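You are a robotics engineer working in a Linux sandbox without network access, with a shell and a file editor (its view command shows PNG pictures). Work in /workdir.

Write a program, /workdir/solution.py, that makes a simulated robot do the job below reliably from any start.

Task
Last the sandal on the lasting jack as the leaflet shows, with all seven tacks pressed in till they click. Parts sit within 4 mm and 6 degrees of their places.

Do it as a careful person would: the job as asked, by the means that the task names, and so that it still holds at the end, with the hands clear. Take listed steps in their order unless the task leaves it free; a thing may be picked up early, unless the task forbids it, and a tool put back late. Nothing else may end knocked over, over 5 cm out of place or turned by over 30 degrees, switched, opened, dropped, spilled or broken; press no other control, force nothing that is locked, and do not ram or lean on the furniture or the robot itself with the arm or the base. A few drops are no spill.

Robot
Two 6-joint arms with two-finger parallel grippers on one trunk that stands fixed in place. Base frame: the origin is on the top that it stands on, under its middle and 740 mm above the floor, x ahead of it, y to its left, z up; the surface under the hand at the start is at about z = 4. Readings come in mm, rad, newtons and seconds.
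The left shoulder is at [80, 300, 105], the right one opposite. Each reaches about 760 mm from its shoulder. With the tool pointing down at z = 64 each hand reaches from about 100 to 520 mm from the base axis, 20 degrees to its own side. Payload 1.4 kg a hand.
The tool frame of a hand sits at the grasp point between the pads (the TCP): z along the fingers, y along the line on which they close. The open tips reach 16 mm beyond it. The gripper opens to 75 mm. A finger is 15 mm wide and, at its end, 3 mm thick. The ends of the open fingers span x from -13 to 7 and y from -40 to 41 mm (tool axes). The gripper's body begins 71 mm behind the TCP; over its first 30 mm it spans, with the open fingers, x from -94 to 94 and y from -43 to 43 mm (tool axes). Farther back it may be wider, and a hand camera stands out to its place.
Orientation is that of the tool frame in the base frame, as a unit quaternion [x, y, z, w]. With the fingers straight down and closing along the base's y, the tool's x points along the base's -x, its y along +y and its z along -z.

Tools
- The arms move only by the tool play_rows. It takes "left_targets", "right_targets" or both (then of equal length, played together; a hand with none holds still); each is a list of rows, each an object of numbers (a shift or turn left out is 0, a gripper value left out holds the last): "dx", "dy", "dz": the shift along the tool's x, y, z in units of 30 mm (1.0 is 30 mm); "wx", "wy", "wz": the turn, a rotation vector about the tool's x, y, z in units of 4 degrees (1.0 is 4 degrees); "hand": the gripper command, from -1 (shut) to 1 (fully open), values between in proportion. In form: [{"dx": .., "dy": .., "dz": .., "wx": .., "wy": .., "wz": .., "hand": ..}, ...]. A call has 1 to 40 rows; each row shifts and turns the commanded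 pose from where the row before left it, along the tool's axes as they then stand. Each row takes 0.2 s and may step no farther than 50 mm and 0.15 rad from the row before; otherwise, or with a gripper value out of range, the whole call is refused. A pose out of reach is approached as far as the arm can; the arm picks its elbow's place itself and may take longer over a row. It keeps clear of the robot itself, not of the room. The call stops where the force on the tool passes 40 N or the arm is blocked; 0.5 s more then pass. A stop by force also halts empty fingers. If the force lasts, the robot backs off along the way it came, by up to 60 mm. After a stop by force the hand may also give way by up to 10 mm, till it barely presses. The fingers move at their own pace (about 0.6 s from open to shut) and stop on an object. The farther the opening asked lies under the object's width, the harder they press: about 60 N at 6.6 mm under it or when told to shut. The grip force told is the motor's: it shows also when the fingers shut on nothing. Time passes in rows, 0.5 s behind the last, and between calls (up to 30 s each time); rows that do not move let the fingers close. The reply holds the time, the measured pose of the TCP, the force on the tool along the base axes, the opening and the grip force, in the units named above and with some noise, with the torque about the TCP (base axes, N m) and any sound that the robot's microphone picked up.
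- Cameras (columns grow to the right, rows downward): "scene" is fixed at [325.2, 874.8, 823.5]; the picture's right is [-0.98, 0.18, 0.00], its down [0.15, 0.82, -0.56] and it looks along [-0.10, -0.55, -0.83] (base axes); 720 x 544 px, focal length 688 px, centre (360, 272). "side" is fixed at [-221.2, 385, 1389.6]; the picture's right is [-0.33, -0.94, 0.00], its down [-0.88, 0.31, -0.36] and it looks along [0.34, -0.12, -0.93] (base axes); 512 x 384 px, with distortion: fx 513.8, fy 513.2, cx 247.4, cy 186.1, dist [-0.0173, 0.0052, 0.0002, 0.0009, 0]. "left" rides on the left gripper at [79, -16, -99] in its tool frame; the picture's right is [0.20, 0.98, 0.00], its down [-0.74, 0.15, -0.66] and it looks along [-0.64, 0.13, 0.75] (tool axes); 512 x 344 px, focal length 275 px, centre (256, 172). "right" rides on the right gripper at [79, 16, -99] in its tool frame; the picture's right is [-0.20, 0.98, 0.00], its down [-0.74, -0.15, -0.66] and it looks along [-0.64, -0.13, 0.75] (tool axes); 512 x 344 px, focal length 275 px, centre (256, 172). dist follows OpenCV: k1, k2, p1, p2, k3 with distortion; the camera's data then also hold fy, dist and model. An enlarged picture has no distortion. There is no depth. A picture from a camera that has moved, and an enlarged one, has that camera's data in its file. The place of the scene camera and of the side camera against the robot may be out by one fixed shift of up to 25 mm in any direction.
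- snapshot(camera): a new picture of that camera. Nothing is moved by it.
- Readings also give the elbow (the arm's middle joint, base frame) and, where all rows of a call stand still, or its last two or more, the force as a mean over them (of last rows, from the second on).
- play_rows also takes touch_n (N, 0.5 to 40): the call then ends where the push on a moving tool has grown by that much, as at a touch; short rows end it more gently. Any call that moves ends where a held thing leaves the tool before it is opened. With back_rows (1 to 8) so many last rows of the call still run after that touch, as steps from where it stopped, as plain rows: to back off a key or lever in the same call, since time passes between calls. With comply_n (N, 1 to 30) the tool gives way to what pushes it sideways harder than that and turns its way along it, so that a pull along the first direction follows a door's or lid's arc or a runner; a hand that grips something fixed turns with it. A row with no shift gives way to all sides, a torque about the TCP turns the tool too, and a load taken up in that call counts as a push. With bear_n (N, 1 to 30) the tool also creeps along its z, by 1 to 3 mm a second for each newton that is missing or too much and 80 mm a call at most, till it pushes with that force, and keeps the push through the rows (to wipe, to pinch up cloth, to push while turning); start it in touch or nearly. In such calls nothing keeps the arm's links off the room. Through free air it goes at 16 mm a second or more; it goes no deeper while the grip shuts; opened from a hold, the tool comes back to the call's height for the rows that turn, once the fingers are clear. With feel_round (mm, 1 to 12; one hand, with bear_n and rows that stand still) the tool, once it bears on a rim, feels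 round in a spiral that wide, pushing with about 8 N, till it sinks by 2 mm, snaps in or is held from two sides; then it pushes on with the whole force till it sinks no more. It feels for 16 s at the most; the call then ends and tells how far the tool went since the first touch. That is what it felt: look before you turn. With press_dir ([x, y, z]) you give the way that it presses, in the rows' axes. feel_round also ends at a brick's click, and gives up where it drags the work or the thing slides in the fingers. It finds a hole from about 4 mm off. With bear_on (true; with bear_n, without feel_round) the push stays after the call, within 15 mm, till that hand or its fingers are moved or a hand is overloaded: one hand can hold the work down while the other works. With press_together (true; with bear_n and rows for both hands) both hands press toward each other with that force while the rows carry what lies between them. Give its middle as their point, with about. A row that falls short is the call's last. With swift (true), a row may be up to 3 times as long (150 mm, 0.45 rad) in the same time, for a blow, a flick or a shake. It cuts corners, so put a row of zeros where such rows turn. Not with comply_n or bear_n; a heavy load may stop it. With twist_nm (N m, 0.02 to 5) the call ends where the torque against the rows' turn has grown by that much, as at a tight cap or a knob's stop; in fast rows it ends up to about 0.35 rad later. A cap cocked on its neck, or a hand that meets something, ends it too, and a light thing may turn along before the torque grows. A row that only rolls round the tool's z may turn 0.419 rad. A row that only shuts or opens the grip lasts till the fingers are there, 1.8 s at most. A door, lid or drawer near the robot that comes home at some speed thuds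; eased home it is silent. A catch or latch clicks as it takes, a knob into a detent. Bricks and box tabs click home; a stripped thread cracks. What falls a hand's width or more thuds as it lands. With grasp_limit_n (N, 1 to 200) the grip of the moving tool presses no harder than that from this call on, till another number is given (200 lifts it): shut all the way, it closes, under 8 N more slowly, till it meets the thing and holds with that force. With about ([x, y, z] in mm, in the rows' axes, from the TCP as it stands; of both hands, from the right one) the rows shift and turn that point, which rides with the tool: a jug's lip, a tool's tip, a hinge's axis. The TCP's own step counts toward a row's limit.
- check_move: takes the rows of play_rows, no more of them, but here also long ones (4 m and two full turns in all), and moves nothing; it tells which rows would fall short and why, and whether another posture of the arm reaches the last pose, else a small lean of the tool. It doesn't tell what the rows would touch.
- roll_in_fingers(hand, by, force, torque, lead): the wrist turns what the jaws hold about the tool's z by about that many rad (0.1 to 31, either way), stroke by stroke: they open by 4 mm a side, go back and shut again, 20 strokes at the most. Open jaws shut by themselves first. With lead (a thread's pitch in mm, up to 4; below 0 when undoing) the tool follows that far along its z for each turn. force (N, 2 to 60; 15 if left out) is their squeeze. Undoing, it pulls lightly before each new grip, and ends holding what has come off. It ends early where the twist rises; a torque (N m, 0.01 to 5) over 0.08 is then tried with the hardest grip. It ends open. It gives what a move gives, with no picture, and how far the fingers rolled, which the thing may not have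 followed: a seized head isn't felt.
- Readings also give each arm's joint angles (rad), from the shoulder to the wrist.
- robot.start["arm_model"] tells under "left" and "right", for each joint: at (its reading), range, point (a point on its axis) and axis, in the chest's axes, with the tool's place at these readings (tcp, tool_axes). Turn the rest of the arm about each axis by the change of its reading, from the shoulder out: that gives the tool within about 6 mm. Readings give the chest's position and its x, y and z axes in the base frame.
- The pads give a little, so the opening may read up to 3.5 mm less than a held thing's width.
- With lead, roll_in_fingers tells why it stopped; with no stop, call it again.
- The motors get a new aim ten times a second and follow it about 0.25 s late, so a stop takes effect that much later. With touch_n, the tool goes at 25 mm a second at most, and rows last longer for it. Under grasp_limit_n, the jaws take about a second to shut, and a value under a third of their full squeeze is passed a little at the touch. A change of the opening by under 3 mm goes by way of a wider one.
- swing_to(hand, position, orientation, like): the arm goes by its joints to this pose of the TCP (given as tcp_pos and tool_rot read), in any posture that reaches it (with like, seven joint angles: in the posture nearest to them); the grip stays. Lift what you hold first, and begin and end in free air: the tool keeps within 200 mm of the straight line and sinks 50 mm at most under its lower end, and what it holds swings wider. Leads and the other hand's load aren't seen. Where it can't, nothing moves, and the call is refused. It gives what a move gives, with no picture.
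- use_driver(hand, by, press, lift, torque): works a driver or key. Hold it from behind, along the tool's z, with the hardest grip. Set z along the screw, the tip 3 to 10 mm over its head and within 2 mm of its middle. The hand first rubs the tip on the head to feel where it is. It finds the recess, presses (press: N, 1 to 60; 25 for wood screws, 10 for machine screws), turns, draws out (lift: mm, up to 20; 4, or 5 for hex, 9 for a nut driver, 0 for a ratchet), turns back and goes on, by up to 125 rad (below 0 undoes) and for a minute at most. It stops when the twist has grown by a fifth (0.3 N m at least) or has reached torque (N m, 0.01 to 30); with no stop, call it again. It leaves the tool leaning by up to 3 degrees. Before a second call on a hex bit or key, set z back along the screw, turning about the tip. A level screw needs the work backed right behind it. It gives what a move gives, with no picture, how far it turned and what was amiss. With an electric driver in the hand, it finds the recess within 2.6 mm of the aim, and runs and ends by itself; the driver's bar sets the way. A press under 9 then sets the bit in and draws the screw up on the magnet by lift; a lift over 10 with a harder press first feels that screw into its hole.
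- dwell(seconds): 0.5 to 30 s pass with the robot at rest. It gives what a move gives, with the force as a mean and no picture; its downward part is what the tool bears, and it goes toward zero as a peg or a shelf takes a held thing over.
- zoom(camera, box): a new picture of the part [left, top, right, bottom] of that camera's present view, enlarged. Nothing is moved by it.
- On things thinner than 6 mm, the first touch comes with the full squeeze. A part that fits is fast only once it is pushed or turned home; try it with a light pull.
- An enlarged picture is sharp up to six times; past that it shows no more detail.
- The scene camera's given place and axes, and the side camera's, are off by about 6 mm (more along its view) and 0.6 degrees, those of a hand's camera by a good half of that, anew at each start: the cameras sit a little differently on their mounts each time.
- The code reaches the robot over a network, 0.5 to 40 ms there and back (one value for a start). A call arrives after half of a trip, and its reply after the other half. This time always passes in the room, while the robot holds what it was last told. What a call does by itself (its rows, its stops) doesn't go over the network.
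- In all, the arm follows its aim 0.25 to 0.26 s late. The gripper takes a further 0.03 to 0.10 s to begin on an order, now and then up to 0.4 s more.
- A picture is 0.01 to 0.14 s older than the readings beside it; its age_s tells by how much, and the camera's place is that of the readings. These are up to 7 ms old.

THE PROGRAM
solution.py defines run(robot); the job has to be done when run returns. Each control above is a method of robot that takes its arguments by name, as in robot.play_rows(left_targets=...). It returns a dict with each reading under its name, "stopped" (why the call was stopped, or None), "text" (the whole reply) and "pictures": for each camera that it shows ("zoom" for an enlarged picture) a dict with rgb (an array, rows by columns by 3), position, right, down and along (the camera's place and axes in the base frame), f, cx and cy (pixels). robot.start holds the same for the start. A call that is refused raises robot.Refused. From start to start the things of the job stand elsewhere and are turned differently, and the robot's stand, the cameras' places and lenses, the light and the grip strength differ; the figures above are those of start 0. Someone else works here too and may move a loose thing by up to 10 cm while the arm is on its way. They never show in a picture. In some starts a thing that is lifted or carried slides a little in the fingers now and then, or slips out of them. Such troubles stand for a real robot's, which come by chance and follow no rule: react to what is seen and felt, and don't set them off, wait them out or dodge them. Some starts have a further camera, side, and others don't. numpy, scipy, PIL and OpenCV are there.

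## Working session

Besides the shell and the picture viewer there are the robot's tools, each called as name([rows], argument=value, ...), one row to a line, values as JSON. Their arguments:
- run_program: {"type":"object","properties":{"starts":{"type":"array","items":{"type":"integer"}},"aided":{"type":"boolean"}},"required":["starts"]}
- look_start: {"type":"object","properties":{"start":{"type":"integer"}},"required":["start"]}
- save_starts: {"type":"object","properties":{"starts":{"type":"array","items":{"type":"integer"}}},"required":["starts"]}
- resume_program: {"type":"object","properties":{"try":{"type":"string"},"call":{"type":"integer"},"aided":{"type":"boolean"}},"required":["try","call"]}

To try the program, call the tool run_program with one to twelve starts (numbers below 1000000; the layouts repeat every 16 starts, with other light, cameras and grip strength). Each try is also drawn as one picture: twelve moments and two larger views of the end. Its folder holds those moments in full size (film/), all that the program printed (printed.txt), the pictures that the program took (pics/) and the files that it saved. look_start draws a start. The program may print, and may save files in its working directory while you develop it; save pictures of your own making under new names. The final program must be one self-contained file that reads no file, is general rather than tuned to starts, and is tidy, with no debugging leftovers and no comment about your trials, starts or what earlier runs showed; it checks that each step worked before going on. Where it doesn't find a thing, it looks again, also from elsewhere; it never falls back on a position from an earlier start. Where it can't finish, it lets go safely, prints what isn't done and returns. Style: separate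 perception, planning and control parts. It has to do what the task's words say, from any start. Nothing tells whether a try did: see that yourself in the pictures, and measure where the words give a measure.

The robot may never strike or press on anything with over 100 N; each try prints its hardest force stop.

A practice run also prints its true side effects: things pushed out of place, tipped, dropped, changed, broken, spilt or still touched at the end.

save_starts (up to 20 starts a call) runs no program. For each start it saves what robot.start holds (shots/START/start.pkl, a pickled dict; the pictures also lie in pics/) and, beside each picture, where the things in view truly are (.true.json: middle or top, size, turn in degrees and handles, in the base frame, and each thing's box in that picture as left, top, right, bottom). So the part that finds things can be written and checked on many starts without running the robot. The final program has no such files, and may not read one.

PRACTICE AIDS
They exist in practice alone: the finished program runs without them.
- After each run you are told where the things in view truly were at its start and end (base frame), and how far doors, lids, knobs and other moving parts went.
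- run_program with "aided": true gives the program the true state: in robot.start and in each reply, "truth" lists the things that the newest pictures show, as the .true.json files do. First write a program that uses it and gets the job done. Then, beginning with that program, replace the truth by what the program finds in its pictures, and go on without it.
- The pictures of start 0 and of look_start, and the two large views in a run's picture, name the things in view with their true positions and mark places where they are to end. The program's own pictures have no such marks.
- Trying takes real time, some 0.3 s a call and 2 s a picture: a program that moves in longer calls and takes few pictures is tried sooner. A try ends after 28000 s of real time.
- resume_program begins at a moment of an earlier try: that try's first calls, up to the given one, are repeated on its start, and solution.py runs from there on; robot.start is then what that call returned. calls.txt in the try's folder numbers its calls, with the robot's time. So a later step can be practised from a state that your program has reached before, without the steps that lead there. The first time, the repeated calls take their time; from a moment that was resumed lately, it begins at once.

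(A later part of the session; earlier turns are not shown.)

```bash
cd /workdir; ls; wc src/*.py; ls exp runs
```

```text
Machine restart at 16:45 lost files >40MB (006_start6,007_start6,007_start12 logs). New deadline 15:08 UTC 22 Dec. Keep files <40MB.
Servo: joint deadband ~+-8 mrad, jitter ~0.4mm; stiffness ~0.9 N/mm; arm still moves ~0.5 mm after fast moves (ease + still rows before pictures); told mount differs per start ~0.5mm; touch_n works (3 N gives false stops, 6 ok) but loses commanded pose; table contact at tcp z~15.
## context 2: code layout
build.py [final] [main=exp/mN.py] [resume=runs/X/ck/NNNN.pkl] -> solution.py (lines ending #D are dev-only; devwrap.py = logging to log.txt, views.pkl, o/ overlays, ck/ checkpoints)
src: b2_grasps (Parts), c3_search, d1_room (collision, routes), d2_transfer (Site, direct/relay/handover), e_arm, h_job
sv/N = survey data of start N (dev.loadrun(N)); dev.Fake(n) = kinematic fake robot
build.py
dev.py
devwrap.py
exp
fitk.py
fitk2.py
lg
m2_fing.pkl
m2_heel.pkl
m2_ins.pkl
m2_last.pkl
m2_toe.pkl
m2_vamp.pkl
m_bench.py
m_fing.py
m_heel.py
m_ins.py
m_jack.py
m_last.pkl
m_last.py
m_last2.py
m_strap.py
m_strap2.py
m_tack.py
m_toe.pkl
m_vamp.pkl
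mont.py
ov
pics
runs
sfm.py
shots
solution.py
src
start0
sub.py
sv
t_a.py
t_cal.py
t_ident.py
t_search.py
truth.py
   184    930   7245 src/a_geom.py
    96    513   4401 src/b0_mesh.py
   138   1221   8207 src/b1_parts.py
   129    827   6170 src/b2_grasps.py
   286   1768  13760 src/c1_calib.py
   178   1338  10227 src/c2_fit.py
   279   1944  15464 src/c3_search.py
   171   1094   8506 src/d1_room.py
   466   3003  23602 src/d2_transfer.py
   220   1201  11221 src/e_arm.py
   120    720   6455 src/f_look.py
   148    774   7755 src/g_hands.py
   108    584   5677 src/h_job.py
  2523  15917 128690 total
exp:
base.py
e1.py
e2.py
e3.py
e4.py
m1.py
m2.py
m3.py
masks.pkl

runs:
005_start22
005_start6
006_start12
006_start6
007_start10
007_start12
007_start6
011_start2
012_start0
012_start1
012_start10
012_start11
012_start12
012_start3
012_start4
012_start5
012_start6
012_start7
012_start8
012_start9
013_start13
013_start14
013_start15
014_start2
015_start2
016_start2
017_start2
018_start2
019_start2
020_start2
021_start2
```

```bash
cd /workdir; cat src/e_arm.py src/g_hands.py
```

```text
# ======================================================================
# Control: one arm with its gripper and its camera
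# ======================================================================

class Trouble(Exception):
    """A step did not go as planned."""


def eased(length):
    """The shares of a way at which its rows end; the length is given in longest rows."""
    for count in itertools.count(1):
        k = np.arange(count)
        pace = np.minimum(np.minimum((k + 1) / 2.2, ((count - k) / 3.6) ** 1.6), 1)
        if pace.sum() >= length:
            return np.cumsum(pace) / pace.sum()


class Arm:
    """Poses and joint angles are the true ones, by the calibration, unless they are called readings."""

    STIFFNESS = np.array([80, 80, 80, 10, 10, 10.0])        # N m / rad
    FRICTION, STICTION = 0.0052, 0.009                      # rad by which a joint trails, and may stick
    PARK = np.array([-0.5, 0.1, 1.4, 1.0, 1.57, 0])

    def __init__(self, robot, name):
        self.robot, self.name = robot, name
        self.kin = Kinematics(robot.start["arm_model"][name], np.round(np.array(robot.start["chest position"]) / 5) * 5)
        self.heading, self.bias, self.stand, self.held, self.in_hand = np.zeros(6), np.zeros(6), 0, None, None
        self.grasp = self.partner = None
        self.lens, self.mounts, self.sounds = robot.start["pictures"][name], [], []
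        self.read(robot.start)
        self.command, self.parked = self.kin.forward(self.q_read), False
        self.calibration = Calibration(self.kin, inv(self.reading) @ told_pose(self.lens))
        self.balls = hand_balls(np.sign(self.calibration.told_mount[1, 3]))

    def read(self, reply):
        self.reading = pose(reply[self.name + "_tcp_pos"], Rotation.from_quat(reply[self.name + "_tool_rot"]).as_matrix())
        self.q_read = self.kin.inverse(self.kin.level @ self.reading)
        self.opening, self.force = reply[self.name + "_opening"], np.array(reply[self.name + "_ft_force"])

    @property
    def q(self):
        return self.q_read + self.calibration.error(self.q_read, self.heading)

    @property
    def pose(self):
        return self.kin.forward(self.q)

    @property
    def camera(self):
        return self.pose @ self.calibration.mount()

    def learn_camera(self, views):
        """Takes the camera's told mount and its colour cast from all its pictures so far."""
        mounts = np.array(self.mounts)
        self.calibration.told_mount = pose(mounts[:, :3, 3].mean(0), Rotation.from_matrix(mounts[:, :3, :3]).mean().as_matrix())
        self.calibration.bench_hue = bench_hue(views)
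        for view in views:
            view.update()

    def level(self, change):
        self.kin.level, self.command = change @ self.kin.level, change @ self.command

    def margin(self, q):
        return self.kin.margin(q - self.calibration.values[:6])

    def hold(self, thing, in_hand=None):
        self.held, self.in_hand = thing, in_hand
        if thing:
            thing.pose = self.pose @ in_hand

    def give(self, q, force, point):
        """By how much the joints' commands must lead for a force (N) on the world at a point of the tool."""
        points, axes, tool = self.kin.joint_lines(q)
        return np.cross(axes, apply(tool, point) - points) @ force / 1000 / self.STIFFNESS

    def carrying(self, q):
        if not self.held or self.held.part is not LAST:
            return 0
        return self.give(q, LAST_WEIGHT * Z, apply(self.in_hand, LAST_BALANCE))

    def play(self, commands, opening=None, **options):
        """Plays commanded poses as rows."""
        rows = []
        for T in commands:
            step = inv(self.command) @ T
            values = np.r_[step[:3, 3] / 30, rotvec(step) / (4 * DEG)]
            rows.append(dict(zip(("dx", "dy", "dz", "wx", "wy", "wz"), map(float, values))))
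            self.command = T
        if opening is not None:
            rows[0]["hand"] = float(np.clip(2 * opening / OPEN - 1, -1, 1))
        self.stand, self.parked = self.stand + 1, False
        for first in range(0, len(rows), 40):
            reply = self.robot.play_rows(**{self.name + "_targets": rows[first:first + 40]}, **options)
            self.read(reply)
            self.partner.read(reply)
            self.sounds += [line for line in reply["text"].splitlines() if "sound" in line or "click" in line]
            if reply["stopped"]:
                self.command = self.kin.forward(self.q_read)
                raise Trouble(f"the {self.name} arm was stopped: {reply['stopped']}")

    def follow(self, path, opening=None, press=None, free=True):
        """Goes through postures, one a row. Each joint's command leads by what its friction and its load take.

        press adds a lead for each row. Only a free arm learns from where it comes to rest.
        """
        q, heading, commands = self.q, self.heading, []
        lead = self.kin.inverse(self.command) - self.q_read - self.carrying(q) - self.bias
        lead = np.clip(lead, -self.STICTION, self.STICTION)
        for k, target in enumerate(path):
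            way = np.sign(target - q) * (np.abs(target - q) > 0.0005)
            lead = np.where(way == 0, lead, way * np.maximum(way * lead, self.FRICTION))
            q, heading = np.where(way == 0, q, target), np.where(way == 0, heading, way)
            reading = q - self.calibration.error(q, heading)
            commands.append(reading + lead + self.bias + self.carrying(q) + (0 if press is None else press[k]))
        servo = dict(arm=self.name, before=self.q_read, old=self.kin.inverse(self.command), commands=np.array(commands), target=path[-1] - self.calibration.error(path[-1], heading), bias=self.bias, carrying=self.carrying(q), free=free, press=press)  #D
        before = self.q_read if len(path) < 3 else reading - 0.01 * heading
        self.heading = self.heading if len(path) < 3 else heading
        try:
            self.play(self.kin.forward(np.array(commands)), opening)
        finally:
            self.heading = np.clip(self.heading + (self.q_read - before) / self.calibration.PLAY[0], -1, 1)
            if self.held:
                self.held.pose = self.pose @ self.in_hand
        keep_servo(dict(servo, after=self.q_read))  #D
        if free:
            lead = commands[-1] - self.q_read - self.carrying(q)
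            self.bias = np.clip(self.bias, lead - self.STICTION, lead + self.STICTION).clip(-0.06, 0.06)

    def paced(self, postures, step):
        """Rows along a fine chain of postures that start and end gently."""
        if np.isnan(postures).any() or self.margin(postures[1:]).min() < min(self.margin(postures[0]), 0) - 0.01:
            raise Trouble(f"the {self.name} arm cannot reach that far")
        tools = self.kin.forward(postures)
        gaps = np.array([gap(a, b) for a, b in zip(tools, tools[1:])])
        run = np.r_[0, np.cumsum(np.max(gaps / [step, min(0.125, step / 180)], 1) + 1e-9)]
        marks = eased(run[-1]) * run[-1]
        return np.column_stack([np.interp(marks, run, joint) for joint in postures.T])

    def travel(self, route, opening=None):
        step = 26 if self.held and self.held.part is LAST else 43
        self.follow(np.concatenate([self.paced(np.linspace(a, b, 30), step) for a, b in zip([self.q] + route, route)]), opening)

    def line(self, poses, step):
        poses = [self.pose] + list(poses)
        fine = [blend(a, b, share) for a, b in zip(poses, poses[1:]) for share in np.arange(6) / 6] + poses[-1:]
        return self.paced(self.kin.inverse(np.array(fine)), step)

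    def move(self, poses, step=14, opening=None, free=True):
        """Moves the tool in straight lines through poses."""
        self.follow(self.line(poses, step), opening, free=free)

    def settle(self, T, point=(0, 0, 8), within=0.5, tries=3):
        """Nudges the arm till a point of the tool is where the pose T puts it."""
        for _ in range(tries):
            q, now = self.q, self.pose
            miss = apply(T, point) - apply(now, point)
            if gap(T, now)[1] > 0.7 * DEG:
                target = self.kin.inverse(T)
            elif np.linalg.norm(miss) > within:
                points, axes, _ = self.kin.joint_lines(q)
                levers = np.cross(axes, apply(now, point) - points)[:3]
                turns = np.linalg.solve(levers.T, miss)
                target = q + np.r_[turns * (np.abs(turns) * np.linalg.norm(levers, axis=1) > within / 2), 0, 0, 0]
            else:
                break
            self.follow([target] if np.linalg.norm(miss) < 3 else self.paced(np.array([q, target]), 8))

    def grip(self, opening, force=200):
        self.play([self.command], opening, grasp_limit_n=force)

    def touch_down(self, direction, expected, most=8.0):
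        """Creeps along a direction till the tool is held up, about the expected distance on. Returns how far it went."""
        start, ahead = self.pose, expected + 1.5
        while True:
            self.move([shifted(start, ahead * direction)], 4, free=False)
            gone = np.dot(self.pose[:3, 3] - start[:3, 3], direction)
            say("  touch", round(ahead, 1), round(gone, 1), self.force)  #D
            if ahead - gone > 1.4 or ahead > expected + most:
                return gone
            ahead += 2.0

    def relax(self):
        """Takes away what the command leads by, so that the tool presses on nothing."""
        self.play([self.kin.forward(self.q_read + self.bias + self.carrying(self.q))])

    def look(self, points=None, border=6.0):
        """A picture, enlarged so that it just holds these points with a border (mm) around them."""
        width, height = self.lens["rgb"].shape[1::-1]
        span = width
        if points is not None:
            seen = apply(inv(self.camera), points)
            depth = np.maximum(seen[:, 2:], 30)
            pixels = self.lens["f"] * seen[:, :2] / depth + [self.lens["cx"], self.lens["cy"]]
            margin = self.lens["f"] * border / depth
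            low, high = np.maximum((pixels - margin).min(0), 0), np.minimum((pixels + margin).max(0), [width, height])
            span = max(((high - low) * [1, width / height]).max(), width / 6)
        if span > 0.85 * width:
            picture = self.robot.snapshot(camera=self.name)["pictures"][self.name]
        else:
            size = np.array([span, span * height / width])
            corner = np.clip((low + high - size) / 2, 0, [width, height] - size)
            picture = self.robot.zoom(camera=self.name, box=[float(v) for v in np.r_[corner, corner + size]])["pictures"]["zoom"]
        self.mounts.append(inv(self.reading) @ told_pose(picture))
        view = View(picture, self.calibration, self.heading, (self.name, self.stand), self.hand, self.beside)
        keep_view(self, view)  #D
        return view

    @property
    def hand(self):
        return Hand(self.name, self.pose, self.opening, self.held and (self.held.part.mesh, self.in_hand))

    @property
    def beside(self):
        return None if self.partner.parked else self.partner.hand

    def viewpoint(self, q):
        return Viewpoint(self.lens, self.calibration.mount(), self.hand._replace(tool=self.kin.forward(q)), self.beside)


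# ======================================================================
# Control: taking things up, changing the hold, and bringing them to their places
# ======================================================================

class Handling(Lookout):
    def forget(self, thing):
        """Takes a thing that is not where it should be out of the scene."""
        self.scene.things.remove(thing)
        self.views = []

    def refit(self, thing, views, reach):
        """Updates the pose of a thing that is not in the hand which took the pictures."""
        leaning = all(abs(np.dot(rest[2, :3], thing.pose[2, :3])) < 0.995 for rest in thing.part.rests) and thing.part is not TACK
        tilt = 0.06 if leaning else 0.015
        fit = fit_shape(thing.part.mesh, thing.pose, views, reach, (8, 8, 2.5, tilt, tilt, 0.15), self.scene.blockers(thing))
        say("  refit", thing.part.name, round(fit.support, 2), round(fit.seen, 2), (thing.part.middle(fit.pose) - thing.middle).round(1), dpose(thing.pose, fit.pose))  #D
        draw("refit", views[-1], [(thing.part.mesh, fit.pose)])  #D
        if fit.support < 0.45 or fit.seen < 0.15 or shade(thing.part, fit.pose, views[-1]) < -0.3:
            return False
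        thing.pose = fit.pose
        return True

    def seek_again(self, thing):
        """Looks for a thing around where it was."""
        self.views = []
        fit = self.examine(thing.part, thing.middle, [thing.pose], [thing])
        twin = any(t.part is thing.part and np.linalg.norm(t.middle - t.part.middle(fit.pose)) < 9 for t in self.scene.lying([thing]))
        if fit.merit > 0.68 and not twin:
            thing.pose = fit.pose
        else:
            self.scene.things.remove(thing)

    def feel_in_hand(self, arm, views, reach):
        """Updates the pose of the held thing in the fingers."""
        part = arm.held.part
        fit = fit_shape(part.mesh, arm.in_hand, views, reach, (3, 0.7, 3, 0.04, 0.12, 0.04), holder=arm.name)
        say("  in hand", part.name, round(fit.support, 2), round(fit.seen, 2), dpose(arm.in_hand @ pose(inv(arm.in_hand)[:3, 3]), fit.pose @ pose(inv(arm.in_hand)[:3, 3])))  #D
        draw("inhand", views[-1], [(part.mesh, views[-1].hand.tool @ fit.pose)])  #D
        if fit.support < 0.4:
            return False
        arm.hold(arm.held, fit.pose)
        return True

    def close_on(self, thing, work):
        """Brings the open hand to a thing, by sight, and shuts it. Returns whether the fingers hold something."""
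        arm, grasp, views = work.arm, work.grasp, []
        planned = thing.pose = work.way[-1]
        for back, reach in ((45, 8), (16, 3)):
            tool = shifted(thing.pose @ grasp.pose, -back * work.direction)
            if views:
                arm.move([tool])
            else:
                self.reach(arm, tool, work.opening)
            views.append(arm.look(apply(thing.pose, thing.part.corners), reach + 4))
            if not self.refit(thing, views, reach):
                arm.move([shifted(arm.pose, (back - 46) * work.direction)])
                self.seek_again(thing)
                raise Trouble(f"the {thing.part.name} is not where it was")
        if thing.part is TACK:
            thing.pose = spun_like(thing.pose, planned)
        tool = thing.pose @ grasp.pose
        above = shifted(tool, -2.5 * grasp.touching * work.direction)
        arm.move([above], 7)
        arm.settle(above, within=0.7, tries=2)
        if grasp.touching:
            arm.touch_down(work.direction, 2.5)
        arm.grip(0, 60 if thing.part in (LAST, TACK) else 25)
        self.views = []
        in_hand = inv(arm.pose) @ thing.pose
        say("  shut", thing.part.name, arm.opening, _STATE["reply"][arm.name + "_gripper_force"], "for", round(grasp.width, 1), dpose(tool, arm.pose))  #D
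        arm.grasp = grasp
        arm.hold(thing, squeezed(in_hand, inv(grasp.pose)))
        return grasp.width - 5.5 < arm.opening < grasp.width * 1.1 + 3

    def pick(self, thing, work):
        arm = work.arm
        say("PICK", thing.part.name, arm.name, "width %.1f open %.1f cost %.2f" % (work.grasp.width, work.opening, work.cost), (work.way[-1] @ work.grasp.pose)[:3, 2])  #D
        if self.close_on(thing, work):
            start = arm.pose
            arm.move([shifted(start, T[:3, 3] - work.way[-1][:3, 3]) for T in work.way[-2::-1]], 10)
            if self.feel_in_hand(arm, [arm.look(apply(thing.pose, thing.part.corners))], 4):
                return
            arm.move([shifted(start, 2 * Z)], 10, free=False)
        self.let_go(arm, work)
        self.seek_again(thing)
        raise Trouble(f"the {thing.part.name} is not held as it should be")

    def let_go(self, arm, work):
        """Opens the hand and draws it back."""
        arm.hold(None)
        arm.relax()
        arm.grip(work.opening)
        arm.move([shifted(arm.pose, -45 * work.direction)], 12)

    def lay_down(self, work):
        arm, thing = work.arm, work.arm.held
        say("LAY", thing.part.name, work.way[-1][:3, 3])  #D
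        self.reach(arm, work.way[0] @ inv(arm.in_hand))
        arm.move([shifted(work.way[-1], 4 * Z) @ inv(arm.in_hand)], 10)
        arm.touch_down(-Z, 4)
        self.let_go(arm, work)
        thing.pose, self.views = work.way[-1], []
        if not self.refit(thing, [arm.look(apply(thing.pose, thing.part.corners), 12)], 8):
            self.seek_again(thing)

    def hand_over(self, giver, T, goal):
        """Holds the thing up in the pose T, and has the other hand take it with a grasp that works at the goal."""
        thing, taker = giver.held, giver.partner
        say("HAND OVER", thing.part.name, T[:3, 3])  #D
        self.reach(giver, T @ inv(giver.in_hand))
        site = handover_site(self.scene, thing.part, thing.pose, giver, giver.q, giver.grasp, self.scene.hard_clouds([thing]))
        plan = plan_direct([taker], site, goal)
        if plan is None:
            raise Trouble(f"the {taker.name} hand cannot get at the {thing.part.name}")
        if not self.close_on(thing, plan[1]):
            self.let_go(taker, plan[1])
            giver.hold(thing, giver.in_hand)
            raise Trouble(f"the {taker.name} hand has missed the {thing.part.name}")
        self.let_go(giver, Work(giver, giver.grasp, None, thing.pose[:3, :3] @ giver.grasp.approach, giver.grasp.width + 12, 0))
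        self.park(giver)
        self.feel_in_hand(taker, [taker.look(apply(thing.pose, thing.part.corners))], 5)

    def fetch(self, thing, goal):
        """Gets a thing into a hand, with a hold that works at the goal. Returns the work to be done there."""
        for _ in range(7):
            if thing not in self.scene.things:
                raise Trouble(f"the {thing.part.name} is lost")
            arm = next((arm for arm in self.arms if arm.held is thing), None)
            if arm is None:
                work = plan_pick(self.scene, thing, goal)
                if work is None:
                    raise Trouble(f"no hand can get at the {thing.part.name}")
                self.pick(thing, work)
                continue
            hold = Work(arm, arm.grasp._replace(pose=inv(arm.in_hand), cost=0), None, None, None, 0)
            work = goal.work(arm, hold.grasp)
            if work:
                return work
            change = plan_change_of_hold(self.scene, thing, [hold], goal) or plan_relay(self.scene, thing, [hold], None)
            if change is None:
                raise Trouble(f"there is no room to lay the {thing.part.name} down")
            if isinstance(change[2], Work):
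                self.lay_down(change[2])
            else:
                self.hand_over(arm, change[2], goal)
        raise Trouble(f"no hold on the {thing.part.name} suits its place")
```

```bash
cd /workdir; cat src/h_job.py src/f_look.py
```

```text
# ======================================================================
# Control: bringing a held thing to its place, by sight
# ======================================================================

class Mounting:
    """A held thing on its way onto the jack or the last (the base). The other arm watches from the side.

    Poses of the thing, and the focus (the points that matter most once it is in place), are in the base's frame.
    """

    def __init__(self, job, arm, place, focus, border):
        self.job, self.scene, self.thing, self.arm = job, job.scene, arm.held, arm
        if self.thing.part is LAST:
            self.shape, self.base = BENCH, self.scene.jack
        else:
            self.shape, self.base = self.scene.assembly(), self.scene.thing(LAST).pose
        self.focus, self.own, self.border = np.array(focus, float), apply(inv(place), focus), border

    def tool(self, T):
        """The tool pose that gives the thing this pose on the base."""
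        return self.base @ T @ inv(self.arm.in_hand)

    def miss(self, T):
        """How far the thing's points of the focus are from where the pose T puts them."""
        return apply(inv(self.base) @ self.thing.pose, self.own) - apply(T, self.own)

    def pictures(self, moves):
        """Pictures from the watching arm, after each of so many moves or else from where it is; then one from the hand itself."""
        arm, watcher, views = self.arm, self.arm.partner, []
        points = np.r_[apply(self.base, self.focus), apply(self.thing.pose, self.own)]
        shapes = [(self.shape, self.base), (self.thing.part.mesh, self.thing.pose)]
        for _ in range(moves):
            q = plan_watch(self.scene, watcher, shapes, points, [arm.camera[:3, 3]] + [view.pose[:3, 3] for view in views])
            if q is not None:
                self.job.go(watcher, q, OPEN)
                views.append(watcher.look(points, self.border))
        if not views and not watcher.parked:
            views.append(watcher.look(points, self.border))
        return views + [arm.look(points, self.border)]

    def measure(self, reach, moves=0):
        """Updates the poses of the base and of the thing in the fingers; they may be off by about reach (mm)."""
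        arm, name, views = self.arm, self.thing.part.name, self.pictures(moves)
        for reach in (reach, reach + 5):
            loose = reach / 6
            base = Body(self.shape, self.base, loose * np.array([4, 4, 3, 0.012, 0.012, 0.03]))
            held = Body(self.thing.part.mesh, arm.in_hand, loose * np.array([4, 1.5, 4, 0.05, 0.15, 0.05]), arm.name)
            base, held = fit_shapes([base, held], views, reach, samples=450)
            say("  measured %.2f %.2f | %.2f %.2f" % (base.support, base.seen, held.support, held.seen), "base", (apply(inv(self.base) @ base.pose, self.focus) - self.focus).mean(0).round(1), (rotvec(inv(self.base) @ base.pose) / DEG).round(1), "held", (apply(held.pose, self.own) - apply(arm.in_hand, self.own)).mean(0).round(1), (rotvec(held.pose @ inv(arm.in_hand)) / DEG).round(1))  #D
            for view in views:  #D
                draw("m", view, [(self.shape, base.drawn[view]), (self.thing.part.mesh, held.drawn[view])])  #D
            if min(base.support, held.support) > 0.55:
                break
        if held.support < 0.45:
            raise Trouble(f"the {name} is not held as it should be")
        if base.support < 0.45:
            raise Trouble(f"the place for the {name} is not where it was")
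        self.base = base.pose
        arm.hold(self.thing, held.pose)
        if self.thing.part is not LAST:
            self.scene.move_assembly(base.pose)

    def come_near(self, T):
        self.job.reach(self.arm, self.tool(T))
        self.measure(7, moves=2)

    def line_up(self, poses, within=0.5):
        """Moves the thing freely through poses, and corrects the last one by sight."""
        self.arm.move([self.tool(T) for T in poses], 8)
        for _ in range(3):
            self.settle(poses[-1], within)
            self.measure(2.5)
            say("  lined up", self.miss(poses[-1]).round(1).tolist())  #D
            if np.abs(self.miss(poses[-1])[:, :2]).max() < 1.4 * within:
                return
        self.settle(poses[-1], within)

    def settle(self, T, within=0.5):
        self.arm.settle(self.tool(T), apply(self.arm.in_hand, self.own.mean(0)), within)

    def go_on(self, poses, step=4):
        """Moves the thing on through poses, where it may touch. Returns how far it stays from the last one."""
        self.arm.move([self.tool(T) for T in poses], step, free=False)
        say("  short", self.miss(poses[-1]).round(1).tolist(), (rotvec(inv(self.base @ poses[-1]) @ self.thing.pose) / DEG).round(1), self.arm.force)  #D
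        return self.miss(poses[-1]).mean(0)


# ======================================================================
# The job
# ======================================================================

class Job(Handling):
    def mount_last(self):
        last = self.scene.thing(LAST)
        work = self.fetch(last, goal_site(self.scene, last, pose()))
        checkpoint(self, "last held")  #D
        mounting = Mounting(self, work.arm, LAST_ON_JACK, [(-19.5, 0, 61), (19.5, 0, 61), (60, 0, 100)], 75)
        mounting.come_near(shifted(LAST_ON_JACK, 58 * Z))
        mounting.line_up([shifted(LAST_ON_JACK, 41 * Z)])
        checkpoint(self, "last lined up")  #D
        for z in (27, 14, 6, 2, -2, -5):
            mounting.go_on([shifted(LAST_ON_JACK, z * Z)])
        mounting.measure(2.5)
        say(dpose(mounting.base, last.pose))
        self.let_go(work.arm, work)
        last.placed = True


# ======================================================================
# Control: moving the arms about, and looking for things
# ======================================================================

SURVEY = {"left": [(0.22, -0.25, 1.81, 1.37, 1.15, 0.24), (0.47, -0.21, 1.64, 1.14, 0.95, 1.48), (0.49, 0.06, 1.76, 0.82, 1.03, 1.55),
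                   (0.69, 0.43, 1.12, 1.17, 0.94, 1.37), (0.82, 0.06, 1.45, 1.41, 1.42, 1.76), (0.91, 0.01, 1.64, 1.12, 2.12, -1.0),
                   (0.89, -0.52, 2.07, 1.07, 2.08, -1.6), (1.01, 0.09, 1.66, 1.33, 2.24, -1.75)],
          "right": [(0.55, 0.39, 1.16, 1.36, 1.0, 0.4), (0.56, -0.44, 1.81, 1.34, 1.18, 0.81), (0.27, -0.41, 2.15, 0.96, 0.96, 1.76),
                    (0.18, 0.01, 1.53, 1.36, 0.84, 1.66), (0.79, 0.53, 1.02, 1.45, 0.97, 1.18), (1.02, -0.07, 1.84, 1.42, 2.29, -0.94),
                    (0.97, 0.3, 1.35, 0.98, 2.23, -1.72), (1.03, -0.41, 1.74, 1.31, 2.1, -1.69)]}


class Lookout:
    """Moves the arms through free air and keeps the scene up to date."""

    def __init__(self, robot):
        self.robot = robot
        self.arms = [Arm(robot, "left"), Arm(robot, "right")]
        self.arms[0].partner, self.arms[1].partner = self.arms[::-1]
        self.scene = Scene(self.arms)
        self.views = []     # the pictures of the bench taken since anything on it was last moved

    def go(self, arm, q, opening=None):
        other = arm.partner
        if not other.parked and not other.held and q is not Arm.PARK:
            self.park(other)
        if arm.margin(q) < 0:
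            raise Trouble(f"the {arm.name} arm cannot reach that far")
        load = apply(arm.in_hand, arm.held.part.sketch) if arm.held else None
        route = plan_route(arm, q, max(arm.opening, opening or 0), self.scene.around(arm), load)
        if route is None:
            raise Trouble(f"the {arm.name} arm finds no free route")
        arm.travel(route, opening)

    def reach(self, arm, tool, opening=None):
        self.go(arm, arm.kin.inverse(tool), opening)

    def park(self, arm):
        self.go(arm, Arm.PARK)
        arm.parked = True

    def survey(self):
        """Calibrates the arms on the bench, finds the jack, and levels the base frame by it."""
        for arm in self.arms:
            arm.travel([arm.q - [0, 0.27, 0, 0, 0, 0]])
        for turn in (0, 0.25, -0.25):
            for arm in self.arms:
                for q in SURVEY[arm.name]:
                    self.go(arm, np.array(q) + [turn, 0, 0, 0, 0, 0])
                    self.views.append(arm.look())
                arm.learn_camera([view for view in self.views if view.calibration is arm.calibration])
            support = calibrate(self.views)
            jack = find_jack(self.views)
            say("calibration", support, "jack", jack.merit, jack.pose[:3, 3])  #D
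            if np.median(support) > 40 and jack.merit > 0.5:
                break
        else:
            raise Trouble("the lasting jack is not to be seen")
        self.scene.jack = pose(jack.pose[:3, 3] * [1, 1, 0], rot(Z * math.atan2(jack.pose[1, 0], jack.pose[0, 0])))
        for arm in self.arms:
            arm.level(self.scene.jack @ inv(jack.pose))
        for view in self.views:
            view.update()

    def peek(self, middle, radius, earlier=(), zoom=False):
        """A picture of a place from a free hand, from another side than the earlier ones."""
        plan = plan_view(self.scene, [arm for arm in self.arms if not arm.held], middle, radius, earlier)
        if plan is None:
            return []
        self.go(*plan, OPEN)
        self.views.append(plan[0].look(middle[None] if zoom else None, 1.5 * radius + 12))
        return self.views[-1:]

    def cover(self, hunting=False, visited=None, most=8):
        """Takes pictures of the parts of the bench that the present ones show least."""
        visited = [] if visited is None else visited
        for _ in range(most):
            place, lack = blind_spot(self.views, self.scene.jack, self.scene.footprints(), visited, hunting)
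            say("  blind spot", place.round(), round(lack, 2))  #D
            if lack < 0.3 and not hunting:
                break
            self.peek(place, 70, best_views(self.views, place, 30, 2))
            visited.append(place)

    def examine(self, part, middle, expected=(), without=()):
        """The best fit of a part near a place, from close pictures of two sides."""
        views = self.peek(middle, part.radius, zoom=True)
        views += self.peek(middle, part.radius, views, zoom=True)
        blockers = [(BENCH, self.scene.jack)] + [(t.part.mesh, t.pose) for t in self.scene.lying(without) if t.part is not TACK]
        fit = Search(part, middle, views, [(LEAFLET, self.scene.jack)], blockers).best(expected)
        say("  examined", part.name, middle.round(), part.middle(fit.pose).round(), round(fit.support, 2), round(fit.merit, 2))  #D
        return fit

    def take_stock(self, part, count, rejected, everywhere=False):
        """Adds to the scene what the present pictures show of a kind of part; doubtful ones get a closer look."""
        for fit in self.scene.find(part, self.views, count, everywhere, rejected):
            middle = part.middle(fit.pose)
            if 0.42 < fit.merit < SURE:
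                fit = self.examine(part, middle, [fit.pose])
            twin = any(t.part is part and np.linalg.norm(t.middle - part.middle(fit.pose)) < 9 for t in self.scene.lying())
            if fit.merit > 0.68 and not twin:
                self.scene.things.append(Thing(part, fit.pose))
            else:
                rejected.append(middle)

    def find_missing(self, needed, rounds=6):
        """Looks for all that is not in the scene, till at least the needed kind of part is at hand."""
        rejected, visited = collections.defaultdict(list), []
        self.cover(most=12)
        for attempt in range(rounds):
            for part in (LAST, INSOLE_PART, HEEL, BAND, VAMP, SHANK_PART, TACK):
                if self.scene.missing(part) > 0:
                    self.take_stock(part, self.scene.missing(part), rejected[part], attempt % 3 == 2)
            at_hand = any(t.part is needed and not t.placed for t in self.scene.things)
            if at_hand and (attempt >= 2 or not any(self.scene.missing(part) > 0 for part in PARTS)):
                return
            self.cover(True, visited, 2)
        raise Trouble(f"no {needed.name} is to be seen")
```

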